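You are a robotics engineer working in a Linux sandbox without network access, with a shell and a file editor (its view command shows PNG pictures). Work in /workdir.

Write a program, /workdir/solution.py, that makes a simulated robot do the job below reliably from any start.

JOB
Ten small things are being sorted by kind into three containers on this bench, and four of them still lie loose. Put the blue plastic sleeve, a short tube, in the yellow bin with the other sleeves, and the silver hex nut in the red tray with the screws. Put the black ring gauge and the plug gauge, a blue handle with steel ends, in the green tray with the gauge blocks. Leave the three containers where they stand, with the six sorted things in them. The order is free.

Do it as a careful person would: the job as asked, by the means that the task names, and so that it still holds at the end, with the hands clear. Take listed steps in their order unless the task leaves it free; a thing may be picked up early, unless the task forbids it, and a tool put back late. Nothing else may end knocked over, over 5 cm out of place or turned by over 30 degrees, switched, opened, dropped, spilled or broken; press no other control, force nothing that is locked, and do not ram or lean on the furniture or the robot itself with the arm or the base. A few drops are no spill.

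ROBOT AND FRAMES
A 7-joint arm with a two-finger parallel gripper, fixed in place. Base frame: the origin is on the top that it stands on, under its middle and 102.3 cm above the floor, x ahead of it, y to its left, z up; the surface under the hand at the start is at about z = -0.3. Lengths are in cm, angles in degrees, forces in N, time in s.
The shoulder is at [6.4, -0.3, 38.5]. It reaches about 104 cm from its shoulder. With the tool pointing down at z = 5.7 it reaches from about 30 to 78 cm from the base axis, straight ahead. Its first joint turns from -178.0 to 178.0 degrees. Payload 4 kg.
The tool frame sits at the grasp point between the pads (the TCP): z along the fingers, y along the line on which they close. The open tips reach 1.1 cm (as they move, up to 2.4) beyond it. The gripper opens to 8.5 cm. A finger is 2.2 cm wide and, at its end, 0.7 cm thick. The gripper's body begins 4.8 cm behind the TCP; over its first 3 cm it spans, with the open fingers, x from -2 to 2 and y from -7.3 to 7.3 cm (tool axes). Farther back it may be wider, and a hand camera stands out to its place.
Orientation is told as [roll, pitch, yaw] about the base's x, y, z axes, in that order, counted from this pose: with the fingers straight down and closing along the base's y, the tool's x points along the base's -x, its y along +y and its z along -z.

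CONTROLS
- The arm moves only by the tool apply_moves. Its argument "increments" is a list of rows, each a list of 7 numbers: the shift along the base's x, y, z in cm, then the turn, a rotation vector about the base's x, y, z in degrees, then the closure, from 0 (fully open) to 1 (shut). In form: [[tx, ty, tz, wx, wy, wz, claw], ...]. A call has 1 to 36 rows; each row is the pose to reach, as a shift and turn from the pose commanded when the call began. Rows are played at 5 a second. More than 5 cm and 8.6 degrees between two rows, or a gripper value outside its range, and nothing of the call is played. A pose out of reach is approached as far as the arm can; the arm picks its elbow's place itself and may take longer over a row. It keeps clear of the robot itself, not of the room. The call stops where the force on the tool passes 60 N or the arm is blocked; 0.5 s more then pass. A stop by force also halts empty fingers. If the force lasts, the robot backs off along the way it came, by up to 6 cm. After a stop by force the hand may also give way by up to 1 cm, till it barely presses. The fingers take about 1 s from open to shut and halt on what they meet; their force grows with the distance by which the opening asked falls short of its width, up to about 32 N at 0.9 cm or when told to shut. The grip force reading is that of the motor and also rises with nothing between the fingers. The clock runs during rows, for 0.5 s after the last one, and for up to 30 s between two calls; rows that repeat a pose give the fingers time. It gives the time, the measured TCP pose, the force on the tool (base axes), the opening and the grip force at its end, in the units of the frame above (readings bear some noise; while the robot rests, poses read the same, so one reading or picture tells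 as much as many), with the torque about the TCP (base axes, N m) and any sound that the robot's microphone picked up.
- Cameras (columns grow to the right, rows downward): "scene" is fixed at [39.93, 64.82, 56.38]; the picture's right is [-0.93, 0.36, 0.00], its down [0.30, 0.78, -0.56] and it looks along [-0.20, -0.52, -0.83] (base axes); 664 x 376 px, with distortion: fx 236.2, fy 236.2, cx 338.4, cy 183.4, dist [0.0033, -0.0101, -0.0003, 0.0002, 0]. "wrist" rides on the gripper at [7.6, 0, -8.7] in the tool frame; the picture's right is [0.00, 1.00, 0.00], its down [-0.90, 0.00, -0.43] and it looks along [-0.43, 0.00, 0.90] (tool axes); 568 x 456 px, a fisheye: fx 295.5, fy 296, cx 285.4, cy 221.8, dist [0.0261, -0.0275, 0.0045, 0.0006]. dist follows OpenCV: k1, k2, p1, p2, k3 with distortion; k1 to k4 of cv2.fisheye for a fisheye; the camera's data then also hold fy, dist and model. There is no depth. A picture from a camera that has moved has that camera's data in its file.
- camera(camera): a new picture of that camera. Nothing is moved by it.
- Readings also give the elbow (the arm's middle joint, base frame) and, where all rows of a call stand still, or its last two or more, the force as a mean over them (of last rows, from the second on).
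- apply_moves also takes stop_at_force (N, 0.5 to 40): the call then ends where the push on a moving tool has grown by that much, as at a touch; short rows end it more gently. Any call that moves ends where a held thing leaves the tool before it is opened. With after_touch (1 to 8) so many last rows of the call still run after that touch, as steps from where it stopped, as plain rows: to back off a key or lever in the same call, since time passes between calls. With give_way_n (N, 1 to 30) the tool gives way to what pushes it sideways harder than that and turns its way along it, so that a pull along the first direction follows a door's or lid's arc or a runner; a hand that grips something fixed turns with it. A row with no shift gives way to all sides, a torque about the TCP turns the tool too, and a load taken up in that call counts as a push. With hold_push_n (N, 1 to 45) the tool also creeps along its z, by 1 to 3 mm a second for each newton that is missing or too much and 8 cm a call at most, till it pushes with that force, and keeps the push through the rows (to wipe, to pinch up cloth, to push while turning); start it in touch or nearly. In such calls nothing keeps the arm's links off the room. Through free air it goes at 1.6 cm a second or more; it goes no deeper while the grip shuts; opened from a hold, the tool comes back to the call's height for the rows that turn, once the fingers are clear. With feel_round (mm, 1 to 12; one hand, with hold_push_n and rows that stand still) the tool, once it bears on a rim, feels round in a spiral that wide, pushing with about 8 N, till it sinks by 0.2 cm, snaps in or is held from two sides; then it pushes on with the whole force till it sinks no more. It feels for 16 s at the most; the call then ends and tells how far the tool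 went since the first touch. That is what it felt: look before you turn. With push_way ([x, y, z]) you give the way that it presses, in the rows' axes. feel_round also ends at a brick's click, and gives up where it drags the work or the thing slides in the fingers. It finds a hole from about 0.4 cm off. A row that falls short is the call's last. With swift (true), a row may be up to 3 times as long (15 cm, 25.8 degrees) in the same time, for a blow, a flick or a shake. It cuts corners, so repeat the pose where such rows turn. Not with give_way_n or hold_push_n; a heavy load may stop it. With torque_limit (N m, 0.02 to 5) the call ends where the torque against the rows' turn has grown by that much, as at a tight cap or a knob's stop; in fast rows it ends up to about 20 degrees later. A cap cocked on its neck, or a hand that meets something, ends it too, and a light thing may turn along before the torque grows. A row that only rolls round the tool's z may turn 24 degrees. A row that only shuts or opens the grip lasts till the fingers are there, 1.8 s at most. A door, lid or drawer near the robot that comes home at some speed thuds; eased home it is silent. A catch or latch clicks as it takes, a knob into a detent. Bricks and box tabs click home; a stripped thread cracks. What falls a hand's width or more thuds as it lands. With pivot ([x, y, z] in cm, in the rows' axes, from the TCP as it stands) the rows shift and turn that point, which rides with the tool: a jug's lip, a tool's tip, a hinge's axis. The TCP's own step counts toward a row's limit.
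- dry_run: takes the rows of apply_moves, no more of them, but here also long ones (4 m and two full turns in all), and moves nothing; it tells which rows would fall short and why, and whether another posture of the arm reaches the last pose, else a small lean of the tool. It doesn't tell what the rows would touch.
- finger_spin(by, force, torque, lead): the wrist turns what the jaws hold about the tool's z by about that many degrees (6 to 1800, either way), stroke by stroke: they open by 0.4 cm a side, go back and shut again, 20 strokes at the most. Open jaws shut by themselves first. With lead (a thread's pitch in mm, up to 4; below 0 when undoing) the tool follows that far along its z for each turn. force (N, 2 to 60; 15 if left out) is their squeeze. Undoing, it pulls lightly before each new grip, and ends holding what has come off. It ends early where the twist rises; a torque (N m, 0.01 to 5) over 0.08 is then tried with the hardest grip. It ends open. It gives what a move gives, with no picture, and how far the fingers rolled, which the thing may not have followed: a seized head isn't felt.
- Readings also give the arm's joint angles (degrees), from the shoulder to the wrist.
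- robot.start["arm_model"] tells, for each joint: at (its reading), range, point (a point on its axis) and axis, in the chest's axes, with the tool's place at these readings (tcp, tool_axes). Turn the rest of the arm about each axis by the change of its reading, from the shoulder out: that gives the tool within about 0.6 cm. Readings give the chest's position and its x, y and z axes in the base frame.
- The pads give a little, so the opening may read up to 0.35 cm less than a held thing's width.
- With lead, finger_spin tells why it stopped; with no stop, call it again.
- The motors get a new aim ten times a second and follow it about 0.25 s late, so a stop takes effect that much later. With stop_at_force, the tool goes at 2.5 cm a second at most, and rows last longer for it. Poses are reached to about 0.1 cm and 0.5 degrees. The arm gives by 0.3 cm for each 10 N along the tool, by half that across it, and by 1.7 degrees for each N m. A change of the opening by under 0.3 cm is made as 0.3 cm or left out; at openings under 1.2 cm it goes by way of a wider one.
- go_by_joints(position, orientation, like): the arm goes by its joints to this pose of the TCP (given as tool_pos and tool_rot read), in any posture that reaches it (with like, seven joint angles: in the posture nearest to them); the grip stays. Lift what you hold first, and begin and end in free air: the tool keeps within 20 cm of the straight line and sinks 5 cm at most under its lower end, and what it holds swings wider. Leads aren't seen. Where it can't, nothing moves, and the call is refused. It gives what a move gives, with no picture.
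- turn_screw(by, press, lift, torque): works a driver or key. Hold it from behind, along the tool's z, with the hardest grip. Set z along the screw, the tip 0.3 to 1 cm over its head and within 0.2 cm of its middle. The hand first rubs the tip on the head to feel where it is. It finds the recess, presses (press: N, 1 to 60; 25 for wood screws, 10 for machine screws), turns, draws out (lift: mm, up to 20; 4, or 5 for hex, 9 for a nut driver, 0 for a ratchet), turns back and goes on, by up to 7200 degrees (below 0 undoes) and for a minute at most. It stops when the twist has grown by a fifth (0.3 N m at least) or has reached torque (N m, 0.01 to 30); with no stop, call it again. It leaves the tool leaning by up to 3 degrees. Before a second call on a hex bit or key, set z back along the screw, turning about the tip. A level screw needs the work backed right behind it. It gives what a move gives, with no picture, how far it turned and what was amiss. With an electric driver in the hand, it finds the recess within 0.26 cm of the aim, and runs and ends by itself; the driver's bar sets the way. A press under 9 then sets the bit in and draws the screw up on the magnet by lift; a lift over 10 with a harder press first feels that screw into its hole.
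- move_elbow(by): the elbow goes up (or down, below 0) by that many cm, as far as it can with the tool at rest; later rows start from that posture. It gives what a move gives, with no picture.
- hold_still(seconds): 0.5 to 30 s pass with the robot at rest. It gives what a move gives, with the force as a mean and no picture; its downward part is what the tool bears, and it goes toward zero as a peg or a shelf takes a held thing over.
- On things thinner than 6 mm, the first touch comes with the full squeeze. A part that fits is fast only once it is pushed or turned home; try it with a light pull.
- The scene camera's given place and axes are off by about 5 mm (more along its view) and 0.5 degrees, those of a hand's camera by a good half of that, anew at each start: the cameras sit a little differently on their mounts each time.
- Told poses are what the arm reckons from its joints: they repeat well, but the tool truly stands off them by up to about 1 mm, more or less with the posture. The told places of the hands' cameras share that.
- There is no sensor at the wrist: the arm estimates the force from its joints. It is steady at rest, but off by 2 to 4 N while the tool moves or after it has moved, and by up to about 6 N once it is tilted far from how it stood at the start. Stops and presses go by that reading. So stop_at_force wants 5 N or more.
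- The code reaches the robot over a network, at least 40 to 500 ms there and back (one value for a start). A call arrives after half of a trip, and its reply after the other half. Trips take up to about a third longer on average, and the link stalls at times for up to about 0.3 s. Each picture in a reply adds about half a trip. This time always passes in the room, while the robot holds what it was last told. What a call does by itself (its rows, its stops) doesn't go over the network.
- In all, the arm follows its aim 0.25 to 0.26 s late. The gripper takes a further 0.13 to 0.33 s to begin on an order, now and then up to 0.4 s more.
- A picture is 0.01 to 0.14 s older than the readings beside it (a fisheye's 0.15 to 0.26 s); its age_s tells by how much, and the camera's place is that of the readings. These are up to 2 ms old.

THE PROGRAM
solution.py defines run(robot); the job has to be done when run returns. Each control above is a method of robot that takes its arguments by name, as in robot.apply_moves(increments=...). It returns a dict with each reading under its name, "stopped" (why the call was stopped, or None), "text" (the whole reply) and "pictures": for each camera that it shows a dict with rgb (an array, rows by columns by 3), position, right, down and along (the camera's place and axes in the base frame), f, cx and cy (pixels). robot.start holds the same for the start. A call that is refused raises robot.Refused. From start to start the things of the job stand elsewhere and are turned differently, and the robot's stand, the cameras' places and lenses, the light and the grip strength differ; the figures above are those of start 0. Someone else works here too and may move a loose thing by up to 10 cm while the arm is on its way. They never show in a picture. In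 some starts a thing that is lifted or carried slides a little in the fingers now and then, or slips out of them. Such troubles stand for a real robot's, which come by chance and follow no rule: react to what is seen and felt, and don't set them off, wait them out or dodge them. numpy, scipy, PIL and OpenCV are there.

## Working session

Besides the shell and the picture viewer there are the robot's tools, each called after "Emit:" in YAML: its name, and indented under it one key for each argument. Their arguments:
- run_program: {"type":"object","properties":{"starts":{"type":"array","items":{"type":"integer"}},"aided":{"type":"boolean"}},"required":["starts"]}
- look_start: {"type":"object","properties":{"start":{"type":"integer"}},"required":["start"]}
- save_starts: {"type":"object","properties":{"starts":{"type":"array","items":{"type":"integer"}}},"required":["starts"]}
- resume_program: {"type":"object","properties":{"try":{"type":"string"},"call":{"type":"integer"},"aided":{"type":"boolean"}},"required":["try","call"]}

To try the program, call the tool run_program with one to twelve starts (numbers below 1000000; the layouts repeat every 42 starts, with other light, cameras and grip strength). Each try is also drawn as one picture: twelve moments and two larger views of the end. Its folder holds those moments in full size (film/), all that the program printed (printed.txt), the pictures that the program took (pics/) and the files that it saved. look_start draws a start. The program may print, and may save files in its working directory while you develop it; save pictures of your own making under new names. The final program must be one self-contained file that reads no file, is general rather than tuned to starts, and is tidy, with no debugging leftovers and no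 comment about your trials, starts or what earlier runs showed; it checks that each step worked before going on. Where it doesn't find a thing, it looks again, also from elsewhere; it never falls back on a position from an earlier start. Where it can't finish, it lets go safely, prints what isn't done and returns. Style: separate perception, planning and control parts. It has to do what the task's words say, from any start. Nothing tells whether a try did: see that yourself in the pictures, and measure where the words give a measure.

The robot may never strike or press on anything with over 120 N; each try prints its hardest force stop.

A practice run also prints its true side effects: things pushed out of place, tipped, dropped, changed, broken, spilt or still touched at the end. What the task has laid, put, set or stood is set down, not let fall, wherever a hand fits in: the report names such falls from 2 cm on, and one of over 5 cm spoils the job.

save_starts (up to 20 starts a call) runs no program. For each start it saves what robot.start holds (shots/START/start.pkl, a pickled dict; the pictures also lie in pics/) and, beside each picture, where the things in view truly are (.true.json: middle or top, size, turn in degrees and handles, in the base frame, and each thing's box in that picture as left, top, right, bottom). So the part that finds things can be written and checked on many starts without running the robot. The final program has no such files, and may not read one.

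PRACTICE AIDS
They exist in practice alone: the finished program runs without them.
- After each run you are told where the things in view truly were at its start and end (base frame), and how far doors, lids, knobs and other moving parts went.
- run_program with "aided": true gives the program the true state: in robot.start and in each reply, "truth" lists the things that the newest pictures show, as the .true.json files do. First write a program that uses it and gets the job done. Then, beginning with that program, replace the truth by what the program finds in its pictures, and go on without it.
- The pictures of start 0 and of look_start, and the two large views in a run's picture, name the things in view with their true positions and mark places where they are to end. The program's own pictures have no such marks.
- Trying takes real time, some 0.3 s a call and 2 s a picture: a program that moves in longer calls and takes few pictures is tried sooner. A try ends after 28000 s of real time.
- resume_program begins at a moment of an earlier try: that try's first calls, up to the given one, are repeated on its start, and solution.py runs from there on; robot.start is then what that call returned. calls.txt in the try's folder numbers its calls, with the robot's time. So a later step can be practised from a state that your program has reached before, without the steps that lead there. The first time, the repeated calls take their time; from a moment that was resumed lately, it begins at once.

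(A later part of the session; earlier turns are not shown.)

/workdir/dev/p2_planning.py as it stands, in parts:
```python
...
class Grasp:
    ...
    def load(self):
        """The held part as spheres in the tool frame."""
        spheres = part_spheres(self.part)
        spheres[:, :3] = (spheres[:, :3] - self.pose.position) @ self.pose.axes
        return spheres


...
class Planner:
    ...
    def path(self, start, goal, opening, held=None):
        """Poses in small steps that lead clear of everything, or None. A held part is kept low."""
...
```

```bash
cd /workdir/dev; cat > sheet.py <<'E'
import sys,glob,json,cv2,numpy as np,os
d=sys.argv[1]; fs=sorted(glob.glob(f'/workdir/runs/{d}/pics/*_wrist.png'))[1:]
if len(sys.argv)>2: fs=[f for f in fs if int(sys.argv[2])<=int(os.path.basename(f)[:3])<=int(sys.argv[3])]
ims=[]; nc=5 if len(fs)>9 else 3; W,H=(384,308) if nc==5 else (568,456)
for f in fs:
    a=cv2.resize(cv2.imread(f),(W,H),interpolation=cv2.INTER_AREA); cv2.putText(a,os.path.basename(f)[:3],(5,20),0,.7,(255,255,255),2); ims.append(a)
while len(ims)%nc: ims.append(ims[0]*0)
cv2.imwrite('/workdir/dev/m1.png',np.vstack([np.hstack(ims[i:i+nc]) for i in range(0,len(ims),nc)]))
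E
python3 sheet.py 005_start4
```

```text
(no output)
```

View /workdir/dev/m1.png

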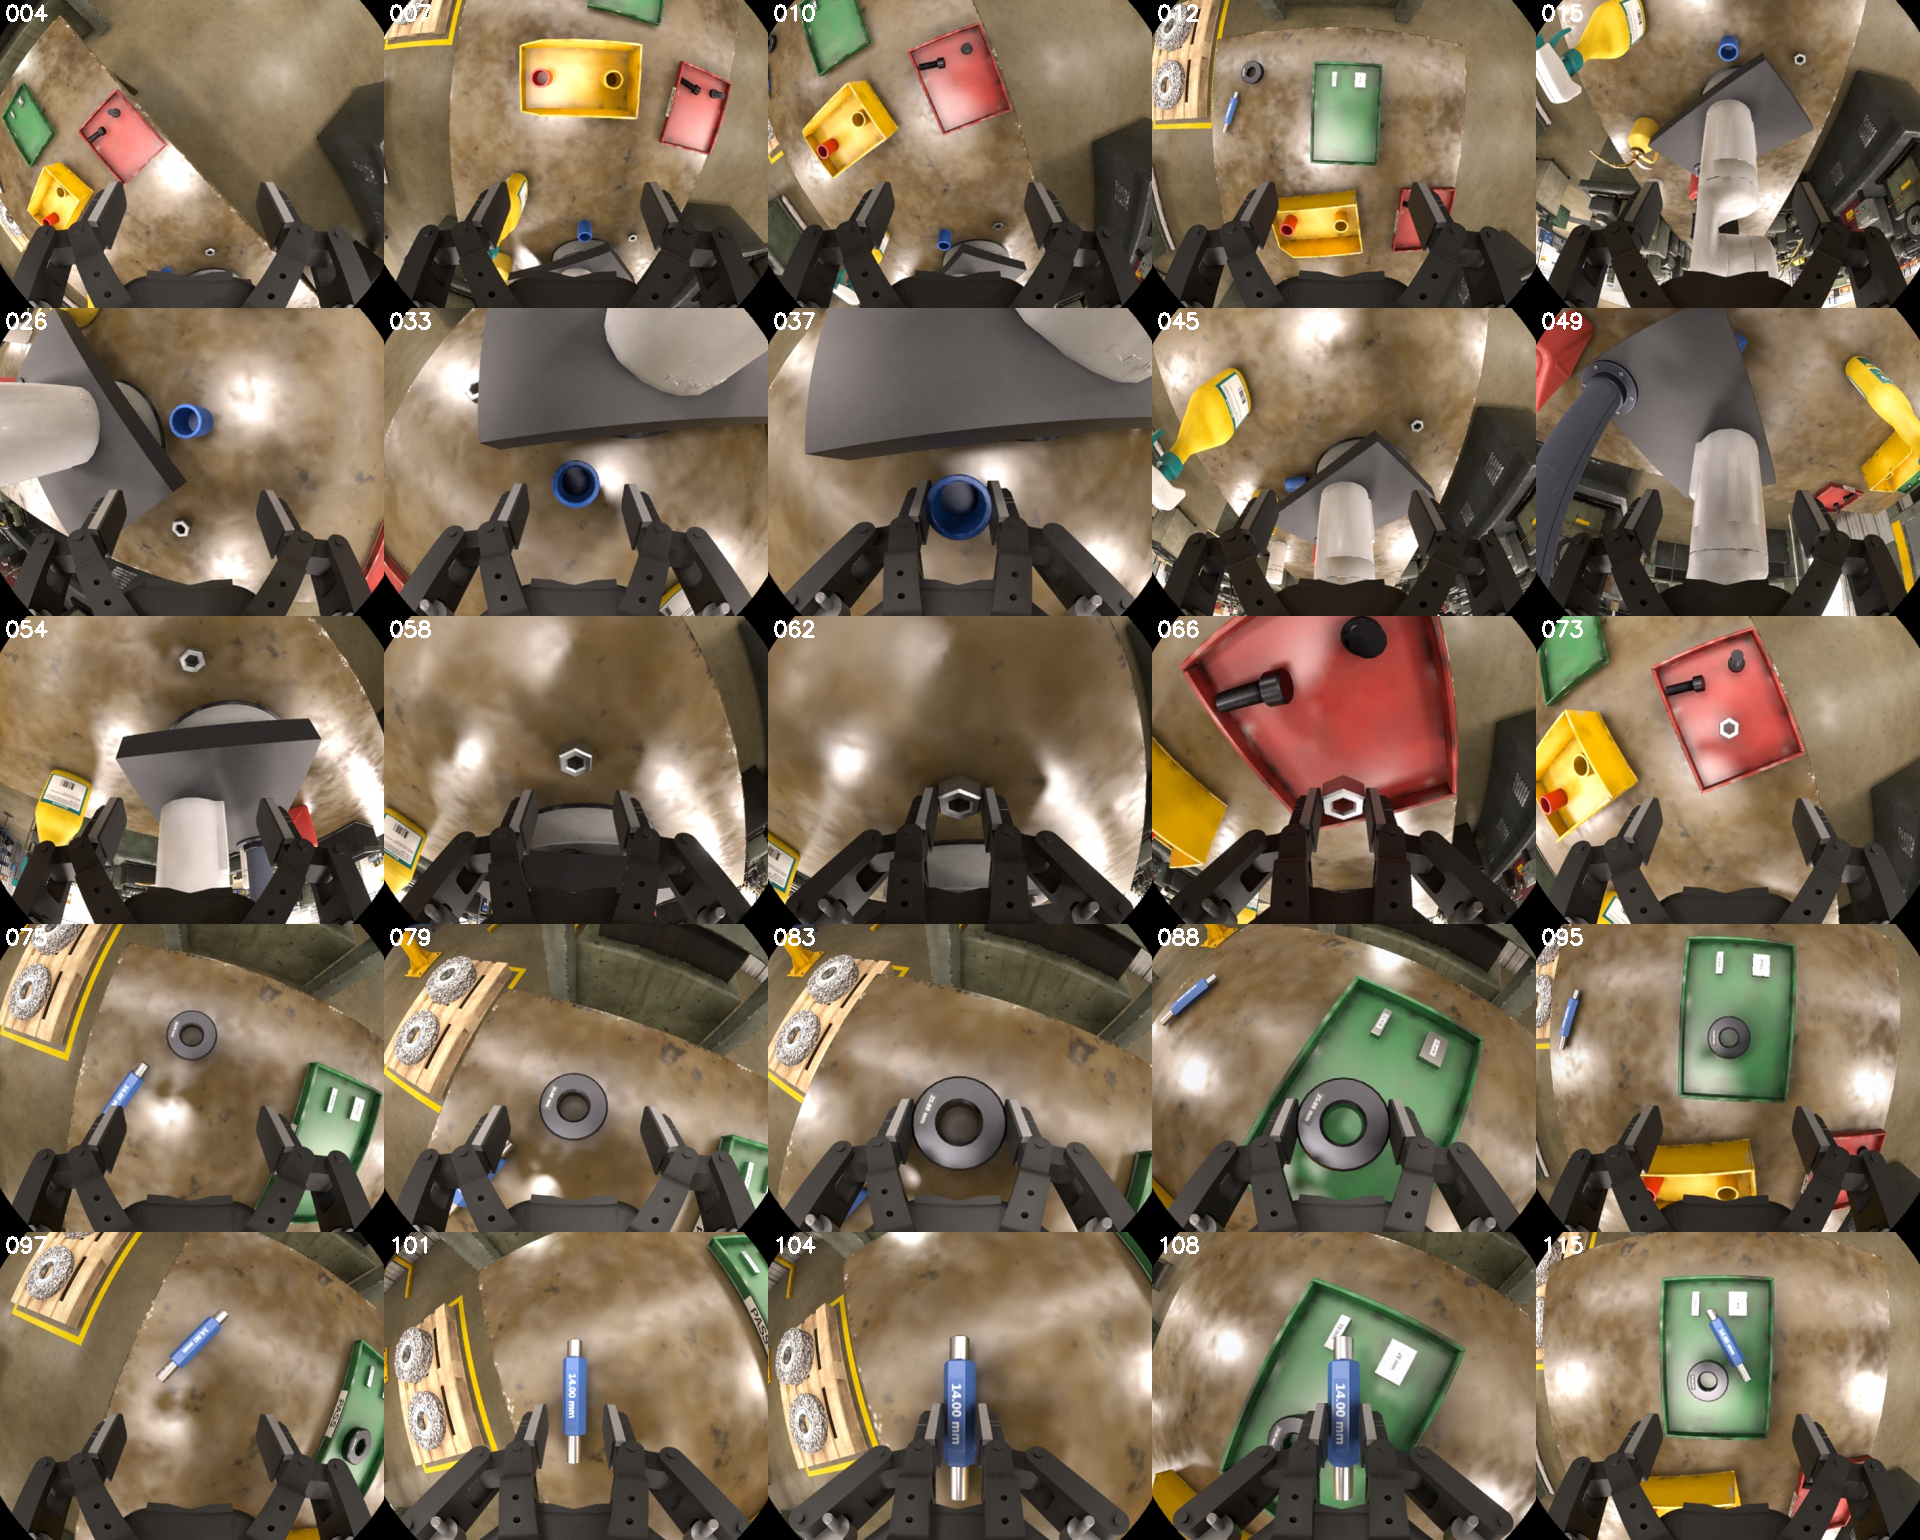

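```bash
cd /workdir/dev; ls ../runs/005_start29/pics | grep png | tr '\n' ' '; python3 - <<'E'
from cam import *
import glob
fs=sorted(glob.glob('../runs/005_start29/pics/*.png'))[2:]
L=json.load(open('../runs/005_start29/log.json'))
ims=[]
for f,l in zip(fs,L):
    if l['tag'] in('grip plug gauge',):
        ims.append(cv2.resize(cv2.imread(f)[120:420,150:420],None,fx=2,fy=2,interpolation=cv2.INTER_CUBIC))
cv2.imwrite('m1.png',np.hstack(ims))
E
ls -la --time-style=full-iso ../runs/005_*/pics/000_scene.png ../runs/005_*/film.png | cut -c30-; grep -A8 "GRIP sleeve" ../runs/005_start4/printed.txt | cut -c1-200; grep "^sleeve" ../runs/005_start4/printed.txt
```

```text
000_scene.png 000_wrist.png 004_wrist.png 005_scene.png 007_wrist.png 010_wrist.png 012_wrist.png 015_wrist.png 026_wrist.png 030_wrist.png 033_wrist.png 037_wrist.png 045_wrist.png 047_wrist.png 051_wrist.png 055_wrist.png 062_wrist.png 065_wrist.png 069_wrist.png 072_wrist.png 076_wrist.png 083_wrist.png 086_wrist.png 089_wrist.png 094_wrist.png 096_wrist.png 099_wrist.png 103_wrist.png 106_wrist.png 113_wrist.png 116_wrist.png 119_wrist.png 123_wrist.png 129_wrist.png 131_wrist.png 135_wrist.png 138_wrist.png 144_wrist.png 146_wrist.png 151_wrist.png 154_wrist.png 158_wrist.png 164_wrist.png 183 1970-01-01 00:00:00.000000000 +0000 ../runs/005_start0/film.png
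271 1970-01-01 00:00:00.000000000 +0000 ../runs/005_start0/pics/000_scene.png
402 1970-01-01 00:00:00.000000000 +0000 ../runs/005_start29/film.png
884 1970-01-01 00:00:00.000000000 +0000 ../runs/005_start29/pics/000_scene.png
387 1970-01-01 00:00:00.000000000 +0000 ../runs/005_start4/film.png
558 1970-01-01 00:00:00.000000000 +0000 ../runs/005_start4/pics/000_scene.png
GRIP sleeve 3.75
{'name': 'protective sleeve', 'centre': [15.3, -7.7, 2.4], 'size': [3.8, 3.8, 5.3], 'yaw': -127.0, 'tilt': 0, 'foot_top_z': [-0.2, 5.1]}
   mv t=66.1 n=5 [16.84, -7.88, 9.12] err [0.01 0.01 0.09] F [0.6, 0.7, -0.1] w 3.75/2.80 ff 26 [-9, 48, 16, 139, -10, 24, -155]  
   mv t=69.0 n=36 [23.82, -17.46, 15.13] err [-28.36   8.42  -0.  ] F [1.2, -1.1, -0.8] w 2.85/2.80 ff 0 [-28, 34, 12, 125, 0, 40, -122]  ['heard: thud', 'stopped in row 10: the held thing left the to
FAILED sleeve the move was stopped: stopped in row 10: the held thing left the tool; the commanded pose is now the measured one
   mv t=70.3 n=3 [23.83, -17.48, 20.19] err [ 0.01 -0.02  0.06] F [1.2, -0.2, -1.4] w 2.85/2.80 ff 0 [-27, 26, 14, 123, 1, 49, -122]  
   mv t=72.3 n=2 [23.83, -17.48, 20.14] err [ 0.    0.   -0.05] F [0.3, -0.4, -1.3] w 8.53/8.50 ff 0 [-27, 26, 14, 123, 1, 49, -122]  ['mean force: [0.27, -0.31, -1.32]']
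   mv t=76.7 n=18 [21.32, -14.95, 28.15] err [ 0.    0.01 -0.03] F [0.1, -1.4, 1.1] w 8.53/8.50 ff 0 [-54, 10, -11, 124, 2, 61, -2]  
   mv t=82.6 n=24 [10.11, 12.93, 27.28] err [-0.06 -0.03  0.03] F [1.6, -0.3, -0.9] w 8.53/8.50 ff 0 [23, 20, -60, 130, 12, 65, -21]  
sleeve {'name': 'protective sleeve', 'centre': [15.3, -7.7, 2.4], 'size': [3.8, 3.8, 5.3], 'yaw': -127.0, 'tilt': 0, 'foot_top_z': [-0.2, 5.1]}
sleeve {'name': 'protective sleeve', 'centre': [10.1, 12.6, 1.7], 'size': [3.8, 3.8, 5.3], 'yaw': 141.0, 'tilt': 90, 'foot_top_z': [-0.8, 4.2]}
```

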